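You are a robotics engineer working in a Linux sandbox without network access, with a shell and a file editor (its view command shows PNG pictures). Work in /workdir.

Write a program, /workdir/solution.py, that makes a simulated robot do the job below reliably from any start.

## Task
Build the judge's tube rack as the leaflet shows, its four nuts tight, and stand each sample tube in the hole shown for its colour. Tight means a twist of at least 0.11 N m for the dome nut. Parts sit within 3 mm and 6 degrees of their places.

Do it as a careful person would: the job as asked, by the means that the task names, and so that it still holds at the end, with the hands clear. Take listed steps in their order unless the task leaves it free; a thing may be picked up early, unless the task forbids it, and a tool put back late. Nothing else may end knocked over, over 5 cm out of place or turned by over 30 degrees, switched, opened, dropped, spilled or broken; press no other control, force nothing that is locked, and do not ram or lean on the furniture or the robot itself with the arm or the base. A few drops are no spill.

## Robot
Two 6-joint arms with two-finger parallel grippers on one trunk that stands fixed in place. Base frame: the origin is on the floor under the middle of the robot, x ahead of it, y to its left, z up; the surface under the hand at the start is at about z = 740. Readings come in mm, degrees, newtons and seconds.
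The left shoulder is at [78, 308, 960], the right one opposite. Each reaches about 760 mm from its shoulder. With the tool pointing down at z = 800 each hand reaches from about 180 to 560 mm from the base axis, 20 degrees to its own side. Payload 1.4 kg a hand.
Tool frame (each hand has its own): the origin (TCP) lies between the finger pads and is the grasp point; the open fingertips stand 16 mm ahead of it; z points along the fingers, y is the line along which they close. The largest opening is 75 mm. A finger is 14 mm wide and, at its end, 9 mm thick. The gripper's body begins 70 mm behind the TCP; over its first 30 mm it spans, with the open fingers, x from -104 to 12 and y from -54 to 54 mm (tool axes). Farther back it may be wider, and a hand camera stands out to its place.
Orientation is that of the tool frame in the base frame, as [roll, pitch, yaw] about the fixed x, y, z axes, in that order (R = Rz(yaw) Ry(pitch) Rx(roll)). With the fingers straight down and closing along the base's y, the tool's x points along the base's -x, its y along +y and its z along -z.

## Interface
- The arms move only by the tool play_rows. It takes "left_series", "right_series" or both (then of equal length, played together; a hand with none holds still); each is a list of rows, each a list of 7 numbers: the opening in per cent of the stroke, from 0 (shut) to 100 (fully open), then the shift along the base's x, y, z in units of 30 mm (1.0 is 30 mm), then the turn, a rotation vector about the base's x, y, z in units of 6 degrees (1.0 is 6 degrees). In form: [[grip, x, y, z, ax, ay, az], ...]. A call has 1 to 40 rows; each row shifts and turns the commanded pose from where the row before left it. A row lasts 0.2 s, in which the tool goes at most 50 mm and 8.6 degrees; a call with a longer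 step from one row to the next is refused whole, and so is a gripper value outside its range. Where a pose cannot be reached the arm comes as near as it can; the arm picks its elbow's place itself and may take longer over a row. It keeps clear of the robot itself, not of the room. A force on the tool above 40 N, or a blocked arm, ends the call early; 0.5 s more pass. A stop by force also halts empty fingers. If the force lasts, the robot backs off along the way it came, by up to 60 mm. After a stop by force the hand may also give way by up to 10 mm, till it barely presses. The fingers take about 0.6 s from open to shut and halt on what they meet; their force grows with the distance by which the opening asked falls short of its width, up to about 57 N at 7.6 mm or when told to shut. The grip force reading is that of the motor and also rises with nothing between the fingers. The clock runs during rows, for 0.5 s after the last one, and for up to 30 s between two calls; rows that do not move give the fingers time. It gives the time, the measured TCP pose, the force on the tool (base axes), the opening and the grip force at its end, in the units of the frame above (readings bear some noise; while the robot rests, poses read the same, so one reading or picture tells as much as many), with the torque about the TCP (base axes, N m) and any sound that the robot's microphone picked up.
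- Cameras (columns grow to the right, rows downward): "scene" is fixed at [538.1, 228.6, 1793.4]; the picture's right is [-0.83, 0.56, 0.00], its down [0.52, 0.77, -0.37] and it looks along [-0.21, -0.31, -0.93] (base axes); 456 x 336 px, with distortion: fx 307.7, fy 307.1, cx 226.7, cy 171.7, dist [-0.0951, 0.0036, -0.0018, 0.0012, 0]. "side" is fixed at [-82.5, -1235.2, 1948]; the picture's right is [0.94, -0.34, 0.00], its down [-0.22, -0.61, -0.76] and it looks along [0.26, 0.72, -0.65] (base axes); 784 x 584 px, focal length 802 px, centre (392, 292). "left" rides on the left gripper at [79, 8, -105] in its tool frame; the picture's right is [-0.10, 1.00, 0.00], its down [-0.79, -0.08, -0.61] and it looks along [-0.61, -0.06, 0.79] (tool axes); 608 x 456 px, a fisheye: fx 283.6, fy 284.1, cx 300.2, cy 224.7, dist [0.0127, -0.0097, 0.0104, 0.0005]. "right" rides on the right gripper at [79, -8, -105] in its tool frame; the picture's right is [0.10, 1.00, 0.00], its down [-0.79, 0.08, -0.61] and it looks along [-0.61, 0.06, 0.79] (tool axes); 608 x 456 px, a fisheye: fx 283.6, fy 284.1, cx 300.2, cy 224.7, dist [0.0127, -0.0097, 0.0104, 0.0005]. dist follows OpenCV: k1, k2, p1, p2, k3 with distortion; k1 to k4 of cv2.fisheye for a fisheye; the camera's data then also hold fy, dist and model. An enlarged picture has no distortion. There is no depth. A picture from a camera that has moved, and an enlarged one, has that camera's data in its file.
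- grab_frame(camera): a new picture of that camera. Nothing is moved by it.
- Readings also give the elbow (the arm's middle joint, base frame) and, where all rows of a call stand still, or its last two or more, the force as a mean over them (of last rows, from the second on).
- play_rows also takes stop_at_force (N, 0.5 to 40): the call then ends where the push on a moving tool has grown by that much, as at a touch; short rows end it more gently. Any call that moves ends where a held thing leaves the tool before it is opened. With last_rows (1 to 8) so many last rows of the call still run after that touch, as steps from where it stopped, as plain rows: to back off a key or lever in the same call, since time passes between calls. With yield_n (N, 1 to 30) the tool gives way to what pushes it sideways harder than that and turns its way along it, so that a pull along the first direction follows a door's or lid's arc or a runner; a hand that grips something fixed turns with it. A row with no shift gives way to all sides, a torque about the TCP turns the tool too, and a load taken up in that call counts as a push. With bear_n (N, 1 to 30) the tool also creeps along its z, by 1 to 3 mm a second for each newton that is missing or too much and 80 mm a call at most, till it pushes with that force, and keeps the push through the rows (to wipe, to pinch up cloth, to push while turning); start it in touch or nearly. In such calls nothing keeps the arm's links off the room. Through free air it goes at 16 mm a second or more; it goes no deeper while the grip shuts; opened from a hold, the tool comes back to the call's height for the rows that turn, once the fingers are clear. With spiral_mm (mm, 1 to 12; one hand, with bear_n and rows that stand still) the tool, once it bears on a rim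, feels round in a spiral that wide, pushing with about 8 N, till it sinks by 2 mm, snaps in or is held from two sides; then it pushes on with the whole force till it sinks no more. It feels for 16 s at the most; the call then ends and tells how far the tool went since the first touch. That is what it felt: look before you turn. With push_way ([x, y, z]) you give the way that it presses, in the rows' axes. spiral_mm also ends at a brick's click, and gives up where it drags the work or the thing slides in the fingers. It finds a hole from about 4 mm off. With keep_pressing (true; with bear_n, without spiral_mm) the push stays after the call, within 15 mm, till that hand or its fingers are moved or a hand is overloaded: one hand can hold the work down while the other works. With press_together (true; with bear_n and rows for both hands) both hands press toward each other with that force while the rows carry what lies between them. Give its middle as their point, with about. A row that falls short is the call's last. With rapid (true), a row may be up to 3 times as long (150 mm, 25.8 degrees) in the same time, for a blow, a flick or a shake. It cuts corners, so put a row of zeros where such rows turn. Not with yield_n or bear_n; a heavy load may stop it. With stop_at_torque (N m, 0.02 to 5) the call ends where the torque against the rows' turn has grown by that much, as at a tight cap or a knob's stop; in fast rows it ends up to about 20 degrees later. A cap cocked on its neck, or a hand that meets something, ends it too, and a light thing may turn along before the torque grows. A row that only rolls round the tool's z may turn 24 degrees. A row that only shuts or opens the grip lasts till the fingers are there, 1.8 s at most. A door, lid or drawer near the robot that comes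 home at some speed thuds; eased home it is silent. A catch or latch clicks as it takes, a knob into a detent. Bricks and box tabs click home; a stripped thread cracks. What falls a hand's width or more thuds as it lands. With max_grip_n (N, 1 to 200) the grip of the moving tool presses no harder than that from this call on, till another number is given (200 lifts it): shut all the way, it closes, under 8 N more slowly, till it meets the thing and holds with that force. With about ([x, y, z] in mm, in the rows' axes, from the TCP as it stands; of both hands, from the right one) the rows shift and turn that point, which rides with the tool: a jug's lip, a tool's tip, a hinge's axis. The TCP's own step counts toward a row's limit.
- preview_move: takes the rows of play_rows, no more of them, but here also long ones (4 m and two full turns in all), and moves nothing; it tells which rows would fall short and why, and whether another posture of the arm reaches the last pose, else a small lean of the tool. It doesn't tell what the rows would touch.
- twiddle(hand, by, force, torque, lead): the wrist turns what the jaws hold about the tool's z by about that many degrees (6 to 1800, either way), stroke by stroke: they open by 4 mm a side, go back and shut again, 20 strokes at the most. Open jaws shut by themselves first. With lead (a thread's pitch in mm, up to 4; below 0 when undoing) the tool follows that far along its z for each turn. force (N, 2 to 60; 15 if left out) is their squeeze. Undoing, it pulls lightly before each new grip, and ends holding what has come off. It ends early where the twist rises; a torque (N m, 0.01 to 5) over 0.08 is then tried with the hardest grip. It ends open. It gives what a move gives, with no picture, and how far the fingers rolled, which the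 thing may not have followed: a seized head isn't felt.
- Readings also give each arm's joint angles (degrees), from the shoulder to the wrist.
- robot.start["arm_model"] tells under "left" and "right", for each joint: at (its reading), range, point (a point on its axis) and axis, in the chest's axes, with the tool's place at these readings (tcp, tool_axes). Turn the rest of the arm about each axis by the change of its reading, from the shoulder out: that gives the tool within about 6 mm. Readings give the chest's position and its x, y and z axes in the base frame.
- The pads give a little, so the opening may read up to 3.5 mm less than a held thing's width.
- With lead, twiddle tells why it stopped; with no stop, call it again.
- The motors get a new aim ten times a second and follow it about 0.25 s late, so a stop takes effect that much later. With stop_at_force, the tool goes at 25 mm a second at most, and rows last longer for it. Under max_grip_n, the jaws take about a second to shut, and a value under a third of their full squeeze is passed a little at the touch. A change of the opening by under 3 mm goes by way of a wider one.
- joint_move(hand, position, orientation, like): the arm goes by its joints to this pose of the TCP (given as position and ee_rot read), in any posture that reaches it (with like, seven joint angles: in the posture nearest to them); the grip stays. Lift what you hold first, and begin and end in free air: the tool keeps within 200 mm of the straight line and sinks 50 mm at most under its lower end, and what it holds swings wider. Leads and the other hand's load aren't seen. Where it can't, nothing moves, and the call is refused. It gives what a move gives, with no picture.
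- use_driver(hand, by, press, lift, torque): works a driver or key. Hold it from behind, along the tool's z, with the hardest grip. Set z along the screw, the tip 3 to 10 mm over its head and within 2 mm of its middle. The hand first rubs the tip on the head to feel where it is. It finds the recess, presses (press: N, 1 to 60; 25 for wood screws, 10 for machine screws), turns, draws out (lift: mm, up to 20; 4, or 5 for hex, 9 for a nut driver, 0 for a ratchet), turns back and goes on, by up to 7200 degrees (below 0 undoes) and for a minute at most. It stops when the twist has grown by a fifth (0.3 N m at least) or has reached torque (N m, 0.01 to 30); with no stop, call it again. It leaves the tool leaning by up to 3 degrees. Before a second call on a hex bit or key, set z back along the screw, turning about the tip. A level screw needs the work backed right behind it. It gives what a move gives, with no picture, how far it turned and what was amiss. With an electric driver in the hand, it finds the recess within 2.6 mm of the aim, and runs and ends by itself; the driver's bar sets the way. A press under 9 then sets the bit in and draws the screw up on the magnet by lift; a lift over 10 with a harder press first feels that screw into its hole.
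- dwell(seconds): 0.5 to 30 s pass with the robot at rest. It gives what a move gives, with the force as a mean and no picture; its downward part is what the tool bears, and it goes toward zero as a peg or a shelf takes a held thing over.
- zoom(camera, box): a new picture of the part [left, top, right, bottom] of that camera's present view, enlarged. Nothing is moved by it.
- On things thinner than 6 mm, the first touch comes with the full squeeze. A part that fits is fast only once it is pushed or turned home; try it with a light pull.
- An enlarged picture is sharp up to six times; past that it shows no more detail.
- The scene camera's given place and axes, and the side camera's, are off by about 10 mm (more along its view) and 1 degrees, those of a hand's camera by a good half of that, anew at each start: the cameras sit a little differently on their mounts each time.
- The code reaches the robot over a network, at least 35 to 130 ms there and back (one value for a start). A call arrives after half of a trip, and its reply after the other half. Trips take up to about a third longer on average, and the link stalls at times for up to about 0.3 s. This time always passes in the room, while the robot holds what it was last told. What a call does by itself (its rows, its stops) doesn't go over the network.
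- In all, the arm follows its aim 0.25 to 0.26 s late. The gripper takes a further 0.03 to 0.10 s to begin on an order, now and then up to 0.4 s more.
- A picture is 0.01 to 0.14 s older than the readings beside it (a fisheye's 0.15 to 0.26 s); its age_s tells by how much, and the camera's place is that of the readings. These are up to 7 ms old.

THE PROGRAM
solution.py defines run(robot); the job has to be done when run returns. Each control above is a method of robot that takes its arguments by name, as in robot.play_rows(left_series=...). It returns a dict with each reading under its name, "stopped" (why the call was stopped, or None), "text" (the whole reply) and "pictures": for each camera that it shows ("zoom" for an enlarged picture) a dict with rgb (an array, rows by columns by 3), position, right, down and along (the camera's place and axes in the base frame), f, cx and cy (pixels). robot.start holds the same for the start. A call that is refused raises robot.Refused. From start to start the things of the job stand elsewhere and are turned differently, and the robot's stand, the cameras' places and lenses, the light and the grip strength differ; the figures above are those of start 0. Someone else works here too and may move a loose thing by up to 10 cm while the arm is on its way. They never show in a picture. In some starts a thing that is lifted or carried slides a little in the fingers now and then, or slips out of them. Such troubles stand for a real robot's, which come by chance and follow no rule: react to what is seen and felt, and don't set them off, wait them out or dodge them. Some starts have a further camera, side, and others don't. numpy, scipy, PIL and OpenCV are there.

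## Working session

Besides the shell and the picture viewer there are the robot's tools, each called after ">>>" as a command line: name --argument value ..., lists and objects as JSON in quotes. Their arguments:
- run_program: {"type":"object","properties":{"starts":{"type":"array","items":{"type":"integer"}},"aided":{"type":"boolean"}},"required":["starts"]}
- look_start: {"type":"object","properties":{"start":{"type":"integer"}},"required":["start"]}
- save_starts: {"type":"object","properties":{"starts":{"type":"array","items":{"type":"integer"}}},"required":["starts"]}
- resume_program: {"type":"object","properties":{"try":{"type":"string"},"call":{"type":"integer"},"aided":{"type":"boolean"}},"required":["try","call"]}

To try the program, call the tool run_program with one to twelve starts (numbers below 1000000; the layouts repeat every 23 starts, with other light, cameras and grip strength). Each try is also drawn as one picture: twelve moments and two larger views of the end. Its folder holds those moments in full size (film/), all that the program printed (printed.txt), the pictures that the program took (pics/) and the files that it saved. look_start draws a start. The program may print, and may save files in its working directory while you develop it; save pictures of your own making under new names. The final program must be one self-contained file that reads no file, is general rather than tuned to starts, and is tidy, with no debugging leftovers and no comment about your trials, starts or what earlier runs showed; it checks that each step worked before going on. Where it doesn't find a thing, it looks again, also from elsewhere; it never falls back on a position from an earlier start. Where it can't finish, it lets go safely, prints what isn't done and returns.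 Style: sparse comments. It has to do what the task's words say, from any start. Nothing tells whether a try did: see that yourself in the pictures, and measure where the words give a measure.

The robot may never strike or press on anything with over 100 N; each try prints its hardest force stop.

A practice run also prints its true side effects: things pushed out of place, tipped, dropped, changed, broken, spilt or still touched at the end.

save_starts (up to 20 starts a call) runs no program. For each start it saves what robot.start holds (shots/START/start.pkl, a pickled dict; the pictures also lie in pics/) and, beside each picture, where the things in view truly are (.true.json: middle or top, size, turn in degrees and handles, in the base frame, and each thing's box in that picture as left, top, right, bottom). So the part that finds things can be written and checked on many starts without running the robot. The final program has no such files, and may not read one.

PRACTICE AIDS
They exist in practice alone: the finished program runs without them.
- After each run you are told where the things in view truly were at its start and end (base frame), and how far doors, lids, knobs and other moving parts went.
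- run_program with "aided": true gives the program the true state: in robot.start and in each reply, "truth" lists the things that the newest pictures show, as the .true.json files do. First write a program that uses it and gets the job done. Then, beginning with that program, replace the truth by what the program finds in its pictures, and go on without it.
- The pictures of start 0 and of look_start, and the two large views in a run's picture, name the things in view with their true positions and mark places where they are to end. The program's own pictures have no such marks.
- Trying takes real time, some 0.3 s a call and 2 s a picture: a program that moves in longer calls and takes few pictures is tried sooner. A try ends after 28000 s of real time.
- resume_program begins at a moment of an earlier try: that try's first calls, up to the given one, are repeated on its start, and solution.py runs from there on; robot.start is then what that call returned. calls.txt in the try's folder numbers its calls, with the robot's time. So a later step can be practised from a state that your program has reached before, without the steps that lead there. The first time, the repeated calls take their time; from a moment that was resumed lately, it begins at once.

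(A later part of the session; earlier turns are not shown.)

```bash
cd /workdir; cat src/a_geom.py src/b_vision.py
```

```text
"""Builds the tube rack and stands the sample tubes in it as the leaflet shows.

Lengths are in mm, angles in radians, poses are 4x4 matrices in the base frame.
"""
import contextlib
import copy
import itertools

import cv2
import numpy as np
from numpy.linalg import inv, norm
from scipy.spatial.transform import Rotation

DEG = np.pi / 180
EX, EY, EZ = np.eye(3)
TABLE = 740.0
MAP_X, MAP_Y = (160, 904), (-620, 682)
SIZES = {"short": (14, 6), "long": (38, 6), "nut": (19, 7.5), "tube": (112, 8.3)}
COUNTS = {"base": 1, "plate": 2, "short": 4, "long": 4, "nut": 4, "tube": 6}


# ---------------------------------------------------------------- geometry

def turn(vector):
    return cv2.Rodrigues(np.array(vector, float))[0]


def turn_vector(R):
    return Rotation.from_matrix(R[:3, :3]).as_rotvec()


def frame(p=(0, 0, 0), R=None):
    M = np.eye(4)
    M[:3, 3] = p
    if R is not None:
        M[:3, :3] = R
    return M


def flat(p, yaw=0.0):
    return frame(p, turn(EZ * yaw))


def step(x):
    return frame(x[:3], turn(x[3:]))


def unstep(M):
    return np.r_[M[:3, 3], turn_vector(M)]


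def apply(M, P):
    return np.asarray(P, float) @ M[:3, :3].T + M[:3, 3]


def shifted(M, d):
    return frame(M[:3, 3] + d, M[:3, :3])


def yaw_of(M):
    return np.arctan2(M[1, 0], M[0, 0])


def wrap(a, period=2 * np.pi):
    return (a + period / 2) % period - period / 2


def unit(v):
    return v / np.maximum(norm(v, axis=-1, keepdims=True), 1e-9)


def cross(a, b):
    a, b = np.asarray(a), np.asarray(b)
    return a[..., [1, 2, 0]] * b[..., [2, 0, 1]] - a[..., [2, 0, 1]] * b[..., [1, 2, 0]]


def adjoint(M):
    A = np.zeros((6, 6))
    A[:3, :3] = A[3:, 3:] = M[:3, :3]
    A[:3, 3:] = cross(M[:3, 3], M[:3, :3].T).T
    return A


def facing(heading, lean=0.0, roll=0.0):
    """Tool axes for fingers that point down and lean toward a heading, away from their camera."""
    return turn(EZ * heading) @ turn(EY * (np.pi - lean)) @ turn(EZ * roll)


def grid(*axes):
    return np.stack(np.meshgrid(*axes, indexing="ij"), -1).reshape(-1, len(axes))


# ---------------------------------------------------------------- kinematics

LINKS = np.array([(0, 0, 0), (20, 0, 0), (0, 0, 264), (-60, 0, 245), (0, 0, 74), (0, 0, 35)], float)
AXES = (2, 1, 1, 1, 0, 2)
TCP = np.array([44, 0, 131.3])
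LOWER = np.array([-140, -88, 2, -88, -88, -118]) * DEG
UPPER = np.array([140, 118, 175, 88, 88, 118]) * DEG
STRAIGHT = np.arctan2(60, 245)
LINK_WEIGHTS = np.array([0, 1.4, 1.0, 0.45, 0.4, 0.7]) * 9.81e-3
LINK_CENTRES = np.array([(0, 0, 0), (0, 0, 132), (-50, 0, 125), (-10, 0, 55), (0, 0, 10), (10, 0, 45)], float)


def chain(root, q, flaws=None):
    """The frames of the six joints and of the tool."""
    M, frames = frame(root), []
    for j in range(6):
        M = M @ (frame(LINKS[j]) if flaws is None else flaws[j]) @ frame(R=turn(np.eye(3)[AXES[j]] * q[j]))
        frames.append(M)
    return frames + [M @ frame(TCP)]


def joints_for(root, M):
    """Joint angles of the ideal arm, elbow up, and by how much the pose is out of its reach."""
    R = M[:3, :3]
    wrist = M[:3, 3] - R @ (TCP + LINKS[5]) - root
    swing = np.arctan2(wrist[1], wrist[0])
    A = turn(-EZ * swing) @ R
    pitch = np.arctan2(A[0, 2], A[2, 2]) % (2 * np.pi)
    out, up = np.hypot(*wrist[:2]) - 20 - 74 * np.sin(pitch), wrist[2] - 74 * np.cos(pitch)
    upper, fore, span = 264, norm(LINKS[3]), np.hypot(out, up)
    bend = np.arccos(np.clip((span ** 2 - upper ** 2 - fore ** 2) / (2 * upper * fore), -1, 1))
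    lift = np.arctan2(out, up) - np.arctan2(fore * np.sin(bend), upper + fore * np.cos(bend))
    q = [swing, lift, bend + STRAIGHT, pitch - lift - bend - STRAIGHT,
         -np.arcsin(np.clip(A[1, 2], -1, 1)), np.arctan2(A[1, 0], A[1, 1])]
    return np.array(q), span - upper - fore


def gravity_torques(frames):
    centres = np.array([apply(F, c) for F, c in zip(frames, LINK_CENTRES)])
    return np.array([cross(LINK_WEIGHTS[j:] @ (centres[j:] - frames[j][:3, 3]), -EZ) @ frames[j][:3, AXES[j]]
                     for j in range(6)])


class ArmModel:
    """Where tool and camera truly are for given joint readings.

    The parameters are a small displacement of each joint and of the camera, and for each joint
    its sag, two terms of uneven gearing and its play.
    """

    def __init__(self, root, mount):
        self.root, self.nominal_mount = root, mount
        flaws = np.tile([0.4, 0.4, 0.4, 0.1 * DEG, 0.1 * DEG, 0.1 * DEG], (6, 1))
        flaws[0, :5] = 3, 3, 3, 0.5 * DEG, 0.5 * DEG
        flaws[range(6), 3 + np.array(AXES)] = np.array([1, 1.5, 1.5, 2.5, 2.5, 3]) * DEG
        bends = np.array([[0, 0.1, 0.15, 0.4, 0.6, 0.6], [0.2] * 6, [0.2] * 6, [0.05] * 6]) * DEG
        self.spread = np.r_[flaws.ravel(), 3, 3, 6.5, [0.37 * DEG] * 3, bends.ravel()]
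        self.usual = np.r_[np.zeros(60), [-0.07 * DEG] * 6]
        self.set(np.zeros(66))

    def set(self, scaled):
        self.scaled = scaled
        x = self.usual + scaled * self.spread
        self.flaws = [frame(LINKS[j]) @ step(x[6 * j:6 * j + 6]) for j in range(6)]
        self.offsets = x[:36].reshape(6, 6)[range(6), 3 + np.array(AXES)]
        self.mount = self.nominal_mount @ step(x[36:42])
        self.bends = x[42:].reshape(4, 6)

    def causes(self, q, slack):
        return np.array([gravity_torques(chain(self.root, q)), np.sin(2 * q), np.cos(2 * q), slack])

    def frames(self, q, causes):
        return chain(self.root, q + np.sum(self.bends * causes, 0), self.flaws)

    def tool(self, q, slack):
        return self.frames(q, self.causes(q, slack))[6]

    def camera(self, q, causes):
        """The camera's pose, and its motion in its own axes for each scaled parameter."""
        frames = self.frames(q, causes)
        pose = frames[6] @ self.mount
        back = inv(pose)
        before = [frame(self.root)] + frames[:5]
        blocks = [adjoint(back @ F @ flaw) for F, flaw in zip(before, self.flaws)]
        about = np.array([A[:, 3 + axis] for A, axis in zip(blocks, AXES)]).T
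        return pose, np.hstack(blocks + [np.eye(6)] + [about * c for c in causes]) * self.spread

    def guess(self, M):
        q, short = joints_for(self.root, M)
        return q - self.offsets, short

    def solve(self, M, slack, q=None):
        """The joint readings that bring the tool to a pose, or None."""
        q = self.guess(M)[0] if q is None else q.copy()
        q[2] = max(q[2], STRAIGHT + 8 * DEG)
        causes = self.causes(q, slack)
        weights = np.array([1, 1, 1, 200, 200, 200])
        for attempt in range(10):
            frames = self.frames(q, causes)
            back = inv(frames[6])
            error = unstep(back @ M) * weights
            if norm(error) < 0.05:
                return q
            J = np.array([adjoint(back @ F)[:, 3 + axis] * weights for F, axis in zip(frames, AXES)]).T
            q = q + np.clip(np.linalg.solve(J.T @ J + 4 * np.eye(6), J.T @ error), -0.3, 0.3)
            if attempt < 2:
                causes = self.causes(q, slack)
        return None


def joint_room(q):
    """The least angle left to a joint's end or to the straightened elbow."""
    return min((q - LOWER).min(), (UPPER - q).min(), q[2] - STRAIGHT - 3 * DEG)


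# ---------------------------------------------------------------- pictures

def sample(image, uv):
    points = uv.reshape(-1, uv.shape[-2], 2).astype(np.float32)
    values = [cv2.remap(image, points[i:i + 30000], None, cv2.INTER_LINEAR, borderMode=cv2.BORDER_REPLICATE)
              for i in range(0, len(points), 30000)]
    return np.concatenate(values).reshape(uv.shape[:-1] + image.shape[2:])


def camera_pose(data):
    U, _, V = np.linalg.svd(np.c_[data["right"], data["down"], data["along"]])
    return frame(data["position"], U @ V)


class Picture:
    def __init__(self, data):
        self.rgb = data["rgb"]
        self.size = np.array(self.rgb.shape[1::-1])
        self.focal = np.array([data["f"], data.get("fy", data["f"])])
        self.centre = np.array([data["cx"], data["cy"]])
        self.lens = np.r_[data["dist"][::-1], 1] if data.get("model") == "fisheye" else None
        self.pose = camera_pose(data)
        self.cache = {}
        self.free = np.zeros(self.rgb.shape[:2], np.uint8)
        self.free[3:-3, 3:-3] = 1
        if self.lens is not None:
            self.free &= cv2.circle(np.zeros_like(self.free), np.int32(self.centre), 300, 1, -1)

    @property
    def grey(self):
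        if "grey" not in self.cache:
            self.cache["grey"] = self.rgb.mean(2, dtype=np.float32)
        return self.cache["grey"]

    def pixels(self, P):
        """Pixels of points given in the camera's axes."""
        if self.lens is None:
            return P[..., :2] / np.maximum(P[..., 2:], 1) * self.focal + self.centre
        r = np.maximum(np.hypot(P[..., 0], P[..., 1]), 1e-9)
        angle = np.arctan2(r, P[..., 2])
        return P[..., :2] * (angle * np.polyval(self.lens, angle ** 2) / r)[..., None] * self.focal + self.centre

    def project(self, P):
        return self.pixels(apply(inv(self.pose), P))

    def rays(self, uv):
        x = (np.asarray(uv, float) - self.centre) / self.focal
        if self.lens is None:
            local = unit(np.concatenate([x, np.ones_like(x[..., :1])], -1))
        else:
            r = angle = np.maximum(norm(x, axis=-1, keepdims=True), 1e-9)
            for _ in range(5):
                angle = r / np.polyval(self.lens, angle ** 2)
            local = np.concatenate([x * np.sin(angle) / r, np.cos(angle)], -1)
        return local @ self.pose[:3, :3].T

    def at_height(self, uv, z):
        rays = self.rays(uv)
        return self.pose[:3, 3] + rays * (z - self.pose[2, 3]) / np.minimum(rays[..., 2:], -1e-3)

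    def shows(self, uv):
        u = np.clip(np.round(uv), 0, self.size - 1).astype(int)
        return self.free[u[..., 1], u[..., 0]] > 0

    def scale(self, point):
        """Pixels to the millimetre at a point."""
        d = point - self.pose[:3, 3]
        return self.focal[0] / (norm(d) if self.lens is not None else max(d @ self.pose[:3, 2], 1))

    def hide(self, points):
        uv = np.clip(self.project(points), -5000, 5000)
        cv2.fillConvexPoly(self.free, cv2.convexHull(np.int32(np.round(uv))), 0)

    def in_colour(self):
        """The same picture, dark where it is colourful."""
        twin = copy.copy(self)
        red, green, blue = cv2.split(self.rgb)
        twin.cache = {"grey": 255 - np.float32(cv2.max(cv2.max(red, green), blue) - cv2.min(cv2.min(red, green), blue))}
        return twin

    def slopes(self, blur):
        """Directions of the brightness gradient, shortened where it is weak."""
        if self.cache.get("blur") != blur:
            soft = cv2.GaussianBlur(self.grey, (0, 0), blur)
            across, down = [cv2.Sobel(soft, cv2.CV_32F, i, 1 - i, scale=blur * 2.5 / 8) for i in (1, 0)]
            length = np.sqrt(across ** 2 + down ** 2 + 16)
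            self.cache.update(blur=blur, slopes=np.int16(1000 * cv2.merge([across / length, down / length])))
        return self.cache["slopes"]


# ---------------------------------------------------------------- outlines
# An outline gives, for the camera's place in the thing's axes, one row for each point of a visible
# edge: the point, the edge's direction, the way outward, and +1 / -1 / 0 for brighter / darker /
# either on that side.

def edge(points, along, outward, sign=0):
    points = np.asarray(points, float).reshape(-1, 3)
    rows = np.empty((len(points), 10))
    rows[:, :3], rows[:, 3:6], rows[:, 6:9], rows[:, 9] = points, along, outward, sign
    return rows


def line_edge(a, b, outward, sign=0, spacing=3.0):
    a, b = np.array(a, float), np.array(b, float)
    n = max(2, round(norm(b - a) / spacing))
    return edge(a + np.outer((np.arange(n) + 0.5) / n, b - a), unit(b - a), outward, sign)


def circle_edge(centre, radius, count, sign=0):
    a = (np.arange(count) + 0.5) * 2 * np.pi / count
    out = np.c_[np.cos(a), np.sin(a), 0 * a]
    return edge(centre + out * abs(radius), cross(EZ, out), out * np.sign(radius), sign)


def faces_camera(rows, camera):
    return np.sum((camera - rows[:, :3]) * rows[:, 6:9], 1) > 0


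def rectangle_edge(x, y, z, sign, spacing=3.0):
    return np.vstack([line_edge((s * x, 1 - y, z), (s * x, y - 1, z), s * EX, sign, spacing) for s in (1, -1)]
                     + [line_edge((1 - x, s * y, z), (x - 1, s * y, z), s * EY, sign, spacing) for s in (1, -1)])


def slab_outline(rows, camera, thickness):
    rows = rows.copy()
    rows[faces_camera(rows, camera), 2] -= thickness
    return rows


def side_edges(camera, centre, radius, low, high, sign=0, spacing=1.5):
    """The two sides of an upright cylinder."""
    d = (camera - centre) * (1, 1, 0)
    if norm(d) < 1.5 * radius:
        return np.zeros((0, 10))
    spread = np.arccos(radius / norm(d))
    outs = [turn(EZ * s * spread) @ unit(d) for s in (1, -1)]
    return np.vstack([line_edge(centre + radius * out + EZ * low, centre + radius * out + EZ * high, out, sign, spacing)
                      for out in outs])


def ball_edge(camera, centre, radius, count):
    view = unit(camera - centre)
    across = unit(cross(view, EZ + 1e-3 * EX))
    rows = circle_edge(np.zeros(3), radius, count)
    rows[:, :9] = (rows[:, :9].reshape(-1, 3) @ [across, cross(view, across), view]).reshape(-1, 9)
    rows[:, :3] += centre
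    return rows


RODS = grid((-63.0, 63.0), (-19.0, 19.0), (0.0,))
HOLES = grid((-32.0, 0.0, 32.0), (-14.5, 14.5), (0.0,))
PEGS = grid((-50.0, 0.0), (-75.0, -25.0, 25.0, 75.0), (0.0,))
BOARD_TOP, BASE_TOP, PLATE_TOP, ROD_TIP = TABLE + 8, TABLE + 11, TABLE + 18, 68.0
SLAB = rectangle_edge(74, 29, 0, 1)
PLATE = np.vstack([SLAB] + [circle_edge(c, -9, 16, 1) for c in HOLES] + [circle_edge(c, -3.25, 8, 1) for c in RODS])
FINGER = np.array([(8.47, 15.64, -35.65), (7.72, 6.88, -12.58), (6.69, 2.73, 16.08), (5.68, 0.22, 16.47),
                   (-6.44, -0.19, 14.01), (-36.08, 1.0, -21.25)])


def board_outline(camera):
    return rectangle_edge(75, 100, 0, 1, 5)


def cap_outline(camera):
    rows = [side_edges(camera, np.zeros(3), 8.5, 99, 111, 1)]
    for z, end_shows in ((98, camera[2] < 98), (112, camera[2] > 112)):
        rim = circle_edge(EZ * z, 8.5, 28, 1)
        rows.append(rim[faces_camera(rim, camera) != end_shows])
    return np.vstack(rows)


def plate_outline(camera):
    return slab_outline(PLATE, camera, 4)


def label_outline(camera):
    rows = line_edge((-29, -29, -2), (29, -29, -2), EY, -1, 2)
    if camera[1] > -29:
        rows[:, 2] = 0
    return rows


def base_outline(camera):
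    rim = slab_outline(SLAB, camera, 8)
    rim = rim[(rim[:, 1] > -28) | (abs(rim[:, 0]) > 42)]
    rods = [side_edges(camera, c, 2.45, 2, ROD_TIP - 2, 0, 6) for c in RODS]
    return np.vstack([rim, label_outline(camera)] + rods)


def tip_outline(camera):
    shoulder = circle_edge(-1.25 * EZ, 2.45, 16)
    return np.vstack([side_edges(camera, np.zeros(3), 2.45, -7, -1.5, 0, 0.8), circle_edge(np.zeros(3), 1.25, 12),
                      shoulder[~faces_camera(shoulder, camera)]])


def spacer_outline(camera, length):
    rows = [side_edges(camera, np.zeros(3), 6, 1, length - 1, 0, length / 9)]
    for z, end_shows in ((0, camera[2] < -10), (length, camera[2] > length + 10)):
        rim = circle_edge(EZ * z, 5.6 if end_shows else 6, 24)
        rows += [rim, circle_edge(EZ * z, -3.8, 14)] if end_shows else [rim[faces_camera(rim, camera)]]
    return np.vstack(rows)


def nut_outline(camera):
    corners = np.array([turn(EZ * a * DEG)[:, 0] for a in range(0, 360, 60)]) * 8.6
    outs = unit(corners + np.roll(corners, -1, 0))
    shows, rows = outs @ camera > 7.5, []
    for i, (a, b) in enumerate(zip(corners, np.roll(corners, -1, 0))):
        rows += [line_edge(a + EZ * z, b + EZ * z, outs[i], 0, 1.8)
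                 for z, end_shows in ((0, camera[2] < 0), (10.2, camera[2] > 10.2)) if end_shows or shows[i]]
        if shows[i] or shows[i - 1]:
            rows.append(line_edge(a + EZ, a + EZ * 9.2, unit(a), 0, 2.5))
    rows, centre = np.vstack(rows), EZ * 11.6
    rays, to_dome = unit(camera - rows[:, :3]), centre - rows[:, :3]
    rows = rows[(np.sum(to_dome * rays, 1) < 0) | (norm(cross(to_dome, rays), axis=1) > 6.9)]
    dome = ball_edge(camera, centre, 6.9, 30)
    return np.vstack([rows, dome[dome[:, 2] > 10.7]])


def finger_outline(opening):
    rows = []
    for s in (1, -1):
        corners = (FINGER + (0, opening / 2, 0)) * (1, s, 1)
        for a, b, outward, spacing in zip(corners, corners[1:], (EY * s, EY * s, EZ, -EY * s, -EY * s), (3, 3, 1.3, 3, 4)):
            rows.append(line_edge(a + 0.1 * (b - a), b + 0.1 * (a - b), outward, 1, spacing))
    return np.vstack(rows)


def moved_outline(outline, M):
    def moved(camera):
        rows = outline(apply(inv(M), camera)).copy()
        rows[:, :9] = (rows[:, :9].reshape(-1, 3) @ M[:3, :3].T).reshape(-1, 9)
        rows[:, :3] += M[:3, 3]
        return rows
    return moved


OUTLINES = {"board": board_outline, "base": base_outline, "plate": plate_outline, "nut": nut_outline, "tube": cap_outline,
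            "slab": lambda camera: slab_outline(SLAB, camera, 5),
            "short": lambda camera: spacer_outline(camera, 14), "long": lambda camera: spacer_outline(camera, 38)}


# ---------------------------------------------------------------- fitting outlines to a picture

def lay_over(picture, pose, rows):
    """Pixels and outward pixel normals of an outline's points."""
    M = inv(picture.pose) @ pose
    uv, ahead, out = picture.pixels(apply(M, rows[:, :3] + 0.05 * np.array([0 * rows[:, :3], rows[:, 3:6], rows[:, 6:9]])))
    normals = unit((ahead - uv)[:, ::-1] * (1, -1))
    return uv, normals * np.where(np.sum(normals * (out - uv), 1) < 0, -1, 1)[:, None]


def seen_from(picture, pose, outline):
    return outline(apply(inv(pose), picture.pose[:3, 3]))


def agreement(slopes, uv, normals, signs):
    g = sample(slopes, uv) * np.float32(0.001)
    across = np.sum(g * normals, -1)
    along = abs(g[..., 0] * normals[:, 1] - g[..., 1] * normals[:, 0])
    return np.where(signs == 0, abs(across), across * signs) - 0.7 * along


def support(picture, pose, outline, blur=1.0):
    """How well the picture's edges bear an outline out (1 at best), and the share of it that is in view."""
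    rows = seen_from(picture, pose, outline)
    uv, normals = lay_over(picture, pose, rows)
    shown = picture.shows(uv)
    if shown.sum() < 8:
        return 0.0, 0.0
    near = uv + normals * np.array([-0.6, 0, 0.6])[:, None, None] * blur
    return agreement(picture.slopes(blur), near, normals, rows[:, 9]).max(0)[shown].mean(), shown.mean()


def slide(picture, poses, outline, reach, blur):
    """The best of some poses once shifted across the view by up to reach (mm), and its score."""
    best = (-1.0, poses[0])
    for pose in poses:
        rows = seen_from(picture, pose, outline)
        rows = rows[::max(1, len(rows) // 90)]
        uv, normals = lay_over(picture, pose, rows)
        n = int(reach * picture.scale(pose[:3, 3]) / blur / 1.3) + 1
        shifts = grid(*[np.arange(-n, n + 1) * blur * 1.3] * 2)
        moved = uv + shifts[:, None]
        scores = np.mean(agreement(picture.slopes(blur), moved, normals, rows[:, 9]) * picture.shows(moved), 1)
        if scores.max() > best[0]:
            middle = apply(pose, rows[:, :3].mean(0))
            ray = picture.rays(picture.project(middle) + shifts[scores.argmax()])
            best = (scores.max(), shifted(pose, picture.pose[:3, 3] + ray * norm(middle - picture.pose[:3, 3]) - middle))
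    return best[1], best[0]


def find_edges(picture, uv, normals, signs, window):
    s = np.arange(-window - 1.5, window + 1.51, 0.5)
    line = uv[:, None] + normals[:, None] * s[:, None]
    sideways = normals[:, None, ::-1] * (1, -1)
    profile = sum(sample(picture.grey, line + sideways * k) for k in (-1, 0, 1)) / 3
    rise = profile[:, 3:] - profile[:, :-3]
    rise = np.where(signs[:, None] == 0, abs(rise), rise * signs[:, None])
    s = (s[3:] + s[:-3]) / 2
    left, here, right = rise[:, :-2], rise[:, 1:-1], rise[:, 2:]
    peaks = np.where((here >= left) & (here > right), np.sqrt(np.maximum(here, 0)), 0) * np.exp(-(s[1:-1] / window) ** 2)
    pick = (np.arange(len(uv)), peaks.argmax(1))
    left, here, right = left[pick], here[pick], right[pick]
    offset = s[1:-1][pick[1]] + 0.25 * (left - right) / np.minimum(left - 2 * here + right, -1e-6)
    strength = np.where(peaks[pick] > 0, here ** 2 / (here ** 2 + 25), 0)
    return np.where(strength > 0, offset, 0), strength * picture.shows(uv)


def fit(picture, pose, outline, spread, window, expected=None):
    """Draws an outline onto the picture's edges.

    spread tells how far each of the pose's six freedoms (own axes) may stray from the expected pose.
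    Returns the pose and what the picture alone tells about these freedoms, as an information matrix.
    """
    expected = pose if expected is None else expected
    prior = 1 / np.maximum(np.array(spread, float) * (1, 1, 1, DEG, DEG, DEG), 1e-5) ** 2
    least = 1.6 if picture.lens is not None else 2.2
    information = np.zeros((6, 6))
    for window in np.geomspace(max(window, least), least, 5):
        rows = seen_from(picture, pose, outline)
        uv, normals = lay_over(picture, pose, rows)
        offsets, strength = find_edges(picture, uv, normals, rows[:, 9], window)
        P = rows[:, :3]
        nudged = picture.pixels(apply(inv(picture.pose) @ pose, P + 0.05 * np.eye(3)[:, None]))
        gradient = np.sum((nudged - uv) * normals, -1).T / 0.05
        J = np.hstack([gradient, cross(P, gradient)])
        strayed, x = unstep(inv(expected) @ pose), np.zeros(6)
        for width in (window, window / 2, window / 3, window / 3):
            weights = strength / (1 + ((offsets - J @ x) / width) ** 2) ** 2 / (0.45 * window) ** 2
            information = J.T @ (J * weights[:, None])
            x = np.linalg.solve(information + np.diag(prior), J.T @ (weights * offsets) - prior * strayed)
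        pose = pose @ step(x)
    return pose, information


def locate(picture, poses, outline, reach, spread, expected=None):
    """Fits an outline from the best of some poses that may be off by up to reach. Returns its support and pose."""
    blur = max(1.2, round(0.35 * picture.scale(poses[0][:3, 3]), 1), reach * picture.scale(poses[0][:3, 3]) / 30)
    pose = slide(picture, poses, outline, reach, blur)[0]
    pose = fit(picture, pose, outline, spread, 2.5 * blur, expected)[0]
    score, share = support(picture, pose, outline, 1.0 if picture.lens is not None else 1.5)
    return score * min(1, share / 0.25), pose
```

```bash
cd /workdir; cat src/c_hand.py src/d_room.py
```

```text
# ---------------------------------------------------------------- moving one arm

STROKE = 75.0


class Trouble(Exception):
    """A step did not work as planned."""


def between(A, B, t):
    return frame(A[:3, 3] + (B[:3, 3] - A[:3, 3]) * t, turn(turn_vector(B[:3, :3] @ A[:3, :3].T) * t) @ A[:3, :3])


def apart(A, B):
    return norm(A[:3, 3] - B[:3, 3]), norm(turn_vector(A[:3, :3].T @ B[:3, :3]))


def eased(count):
    """Shares of a way, for rows that set off and arrive gently."""
    steps = np.minimum(1, np.minimum(np.arange(1, count + 3) / 2, np.arange(count + 2, 0, -1) / 3))
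    return np.cumsum(steps) / steps.sum()


class Hand:
    def __init__(self, robot, name):
        self.robot, self.name = robot, name
        self.side = 1 if name == "left" else -1
        self.root = np.array([60.0, 300 * self.side, 960])
        mount = frame((79.2, 7.7 * self.side, -104.7), turn(EZ * (90 + 5.6 * self.side) * DEG) @ turn(-EX * 37.75 * DEG))
        self.model = ArmModel(self.root, mount)
        self.slack = np.zeros(6)
        self.grip = STROKE
        self.read(robot.start)
        self.aim = self.reading
        self.lens, self.parked, self.shunned = None, False, []

    def read(self, reply):
        def value(key):
            return np.array(reply[f"{self.name}_{key}"], float)
        self.reply = reply
        self.reading = frame(value("position"), Rotation.from_euler("xyz", value("ee_rot"), degrees=True).as_matrix())
        self.q = joints_for(self.root, self.reading)[0]
        self.opening, self.force = float(value("opening")), value("contact_force")
        self.twist = value("moment")[2]

    @property
    def tool(self):
        return self.model.tool(self.q, self.slack)

    def joints(self, M):
        q = self.model.solve(M, self.slack)
        if q is None or joint_room(q) < 0:
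            raise Trouble("a pose is out of reach")
        return q

    def as_read(self, q):
        return chain(self.root, q)[6]

    def rows(self, poses):
        return {self.name + "_series": [
            [float(v) for v in (100 * self.grip / STROKE, *(B[:3, 3] - A[:3, 3]) / 30,
                                *turn_vector(B[:3, :3] @ A[:3, :3].T) / (6 * DEG))]
            for A, B in zip([self.aim] + poses, poses)]}

    def play(self, poses, still=0, **options):
        """Plays commanded poses, given as they would be read. Returns why the arm stopped, if it did."""
        poses = poses + [poses[-1] if poses else self.aim] * still
        for first in range(0, len(poses), 40):
            batch = poses[first:first + 40]
            self.read(self.robot.play_rows(**self.rows(batch), **options))
            for moved in np.diff([joints_for(self.root, M)[0] for M in [self.aim] + batch], axis=0):
                self.slack = np.clip(self.slack + moved / (0.25 * DEG), -1, 1)
            stopped = self.reply["stopped"] or ("out of reach" if "out of reach" in self.reply["text"] else None)
            self.aim = self.reading if stopped or options.keys() & {"bear_n", "yield_n"} else batch[-1]
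            if stopped:
                return stopped
        return None

    def route(self, waypoints, pace):
        """Commanded poses that lead through joint angles."""
        corners = [joints_for(self.root, self.aim)[0]] + list(waypoints)
        poses = []
        for a, b in zip(corners, corners[1:]):
            trial = [self.as_read(a + (b - a) * t) for t in np.linspace(0, 1, 9)]
            length, angle = 8 * np.max([apart(A, B) for A, B in zip(trial, trial[1:])], 0)
            if length > 0.5 or angle > 0.1 * DEG:
                count = int(max(length / pace, angle / min(8 * DEG, pace * 0.2 * DEG))) + 1
                poses += [self.as_read(a + (b - a) * t) for t in eased(count)]
        return poses

    def can_play(self, poses):
        sparse = poses[::-1][::len(poses) // 40 + 1][::-1]
        return not poses or "short" not in self.robot.preview_move(**self.rows(sparse))["text"]

    def swing(self, waypoints, pace=45.0, still=2):
        return self.play(self.route(waypoints, pace), still)

    def line(self, goal, pace, still, **options):
        length, angle = apart(self.aim, goal)
        count = int(max(length / pace, angle / min(8 * DEG, pace * 0.4 * DEG))) + 1
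        shares = eased(count) if length > 6 else np.arange(1, count + 1) / count
        return self.play([between(self.aim, goal, t) for t in shares], still, **options)

    def glide(self, M, pace=25.0, still=1, **options):
        """Moves straight to a true pose."""
        return self.line(self.as_read(self.joints(M)), pace, still, **options)

    def onward(self, M, pace=10.0, still=1, **options):
        """Moves straight to a true pose, keeping the lead that the command has over the arm."""
        goal = self.as_read(self.joints(M))
        ahead = frame(self.aim[:3, 3] + goal[:3, 3] - self.reading[:3, 3], goal[:3, :3] @ self.reading[:3, :3].T @ self.aim[:3, :3])
        return self.line(ahead, pace, still, **options)

    def feel(self, M, force=10):
        """Moves straight toward a pose till something is in the way. Returns the distance left."""
        left = np.inf
        while self.onward(M, 10, stop_at_force=force):
            before, left = left, apart(self.tool, M)[0]
            if before - left < 1.2:
                return left
        return 0.0

    def trim(self, M, tolerance=0.5, tries=3):
        for _ in range(tries):
            length, angle = apart(self.tool, M)
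            if length < tolerance and angle < 0.5 * DEG:
                break
            self.onward(M)

    def fingers(self, opening, force=None, still=2):
        self.grip = float(np.clip(opening, 0, STROKE))
        self.play([], still, **({} if force is None else {"max_grip_n": force}))

    def picture(self, data):
        picture = Picture(data)
        picture.q, picture.causes = self.q, self.model.causes(self.q, self.slack)
        picture.hand, picture.opening = self, self.opening
        picture.tool = self.tool
        picture.pose = picture.tool @ self.model.mount
        return picture

    def look(self):
        picture = self.picture(self.robot.grab_frame(camera=self.name)["pictures"][self.name])
        self.lens = copy.copy(picture)
        return picture

    def zoom(self, point, radius):
        """An enlarged picture of what lies within a radius of a point."""
        self.lens.pose = self.tool @ self.model.mount
        size = int(np.clip(2 * radius * self.lens.scale(point), 100, 400))
        left, top = np.clip(np.round(self.lens.project(point) - size / 2), 0, self.lens.size - size)
        box = [int(v) for v in (left, top, left + size, top + size)]
        return self.picture(self.robot.zoom(camera=self.name, box=box)["pictures"]["zoom"])


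# ---------------------------------------------------------------- room to move

def box_points(low, high, spacing):
    points = grid(*[np.linspace(a, b, int((b - a) / spacing) + 2) for a, b in zip(low, high)])
    return points[np.any((points == low) | (points == high), 1)]


def finger_points():
    rows = []
    for z in np.r_[16:-20:-2.5, -20:-70:-5]:
        back = np.interp(z, (-58, 14), (-104, -6.5))
        front = np.interp(z, (-70, -36, 16), (12, 8.5, 7))
        thick = np.interp(z, (-62, 16), (29, 6))
        rows.append(box_points((back, 0, z), (front, thick, z), 3.5 if z > -20 else 7))
    return np.unique(np.vstack(rows), axis=0)


FINGER_POINTS = finger_points()
CAMERA_POINTS = apply(frame((90.5, 8, -127), turn(-EY * 37.75 * DEG)),
                      np.vstack([box_points((-11, -9, -11), (11, 9, 11), 5), box_points((-4, -7, 11), (10, 7, 22), 5)]))
BODY_POINTS = np.vstack([box_points((-104, -54, -100), (12, 54, -70), 9), box_points((-80, -38, -170), (-8, 38, -100), 14),
                         box_points((-10, -8, -140), (80, 14, -120), 8), CAMERA_POINTS])
WRIST_POINTS = box_points((-100, -36, -30), (40, 36, 110), 18)
FOREARM_POINTS = box_points((-95, -42, 0), (-20, 42, 280), 22)


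def hand_points(opening):
    finger = FINGER_POINTS + (0, opening / 2, 0)
    return np.vstack([finger, finger * (1, -1, 1)])


def arm_points(hand, q, opening, load=None, tool=None):
    """Points on the fingers, and on the rest of hand and forearm with what the hand holds."""
    frames = hand.model.frames(q, np.zeros((4, 6)))
    tool = frames[6] if tool is None else tool
    rest = [apply(tool, BODY_POINTS * (1, hand.side, 1)), apply(frames[3], WRIST_POINTS), apply(frames[2], FOREARM_POINTS)]
    if load is not None:
        rest.append(apply(tool, load))
    return apply(tool, hand_points(opening)), np.vstack(rest)


class Relief:
    """How high things stand over each spot of the table."""
    CELL, CORNER, SHAPE = 2.0, np.array([-120.0, -800.0]), (800, 600)

    def __init__(self):
        self.z = np.full(self.SHAPE, TABLE, np.float32)
        self.widened = {}
        self.block(grid((-100, 158), (-440, 440)), 900)

    def cells(self, points):
        return (np.asarray(points)[..., :2] - self.CORNER) / self.CELL

    def block(self, points, top):
        cover = np.zeros(self.SHAPE, np.uint8)
        cv2.fillConvexPoly(cover, cv2.convexHull(np.int32(np.round(self.cells(points) * 16))), 1, shift=4)
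        np.maximum(self.z, np.float32(top), out=self.z, where=cover > 0)

    def post(self, centre, radius, top):
        self.block(circle_edge(np.r_[centre[:2], 0], radius, 16), top)

    def height(self, points, margin=0):
        if margin not in self.widened:
            n = 2 * round(margin / self.CELL) + 1
            self.widened[margin] = cv2.dilate(self.z, cv2.getStructuringElement(cv2.MORPH_ELLIPSE, (n, n)))
        i = np.clip(np.round(self.cells(points)), 0, np.array(self.SHAPE[::-1]) - 1).astype(int)
        return self.widened[margin][i[..., 1], i[..., 0]]

    def room(self, points):
        """How far points are from all that stands on the table."""
        if "room" not in self.widened:
            self.widened["room"] = cv2.distanceTransform(np.uint8(self.z <= TABLE), cv2.DIST_L2, 5) * self.CELL
        return self.height(points, "room")

    def headroom(self, points, margin):
        return np.min(points[:, 2] - self.height(points, margin))


MARGINS = (14, 6, 2, 0)


def clearance(hand, q, relief, opening, load=None, tool=None, close=False):
    """The widest of the margins that the arm keeps to all around it, or -1. At close work they count sideways only."""
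    fingers, rest = arm_points(hand, q, opening, load, tool)
    if q[2] > 130 * DEG:
        local = apply(inv(chain(hand.root, q)[1]), rest[:len(BODY_POINTS)])
        if np.hypot(local[:, 0], local[:, 1]).min() < 58:
            return -1
    for margin in MARGINS:
        above = 0.8 * margin * (margin > 6 and not close)
        if relief.headroom(fingers, margin) > above and relief.headroom(rest, margin + 4 * (margin < 6)) > 3 - 2 * close + above:
            return margin
    return -1


def ways(hand, goal, relief, opening, load=None):
    """Yields lists of waypoints that lead clear to the goal's joint angles, the simplest first."""
    start, known = hand.q, {}
    ends = [(hand.as_read(q)[:3, 3], min(2, clearance(hand, q, relief, opening, load))) for q in (start, goal)]

    def free(a, b):
        key = (a.tobytes(), b.tobytes())
        if key not in known:
            count = int(abs(b - a) @ (500, 500, 400, 250, 200, 120) / 22) + 2
            known[key] = all(roomy(a + (b - a) * t) for t in sorted(np.linspace(0, 1, count), key=lambda t: abs(t - 0.5)))
        return known[key]

    def roomy(q):
        tip = hand.as_read(q)[:3, 3]
        needed = min([MARGINS[0]] + [margin for place, margin in ends if norm(tip - place) < 45])
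        return joint_room(q) > 0 and clearance(hand, q, relief, opening, load) >= needed

    def lifted(q, angle):
        return q - np.array([0, 1, -0.3, 0, 0, 0]) * angle * DEG

    lifts = sorted(itertools.product((0, 6, 12, 20, 32), repeat=2), key=lambda pair: sum(pair) + max(pair))
    tucked = np.array([0, -5, 105, 60, 0, 0]) * DEG
    for detour in (0, 1, 2):
        for first, last in lifts:
            a, b = lifted(start, first), lifted(goal, last)
            middle = [[], [(a + b) / 4 + np.r_[(a + b)[0] / 4, tucked[1:] / 2]],
                      [np.r_[a[0], tucked[1:]], np.r_[b[0], tucked[1:]]]][detour]
            path = [start, a] + middle + [b, goal]
            if all(free(p, q) for p, q in zip(path, path[1:])):
                yield path[1:]


def travel(hand, M, relief, load=None, pace=45.0):
    """Takes the hand through free air to a true pose. Returns why the arm stopped, if it did."""
    for path in itertools.islice(ways(hand, hand.joints(M), relief, max(hand.grip, hand.opening), load), 6):
        poses = hand.route(path, pace)
        if hand.can_play(poses):
            stopped = hand.play(poses, 2)
            if load is None and apart(hand.aim, hand.reading)[0] > 6:
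                hand.aim = hand.reading
            return stopped
    raise Trouble("there is no clear way")
```

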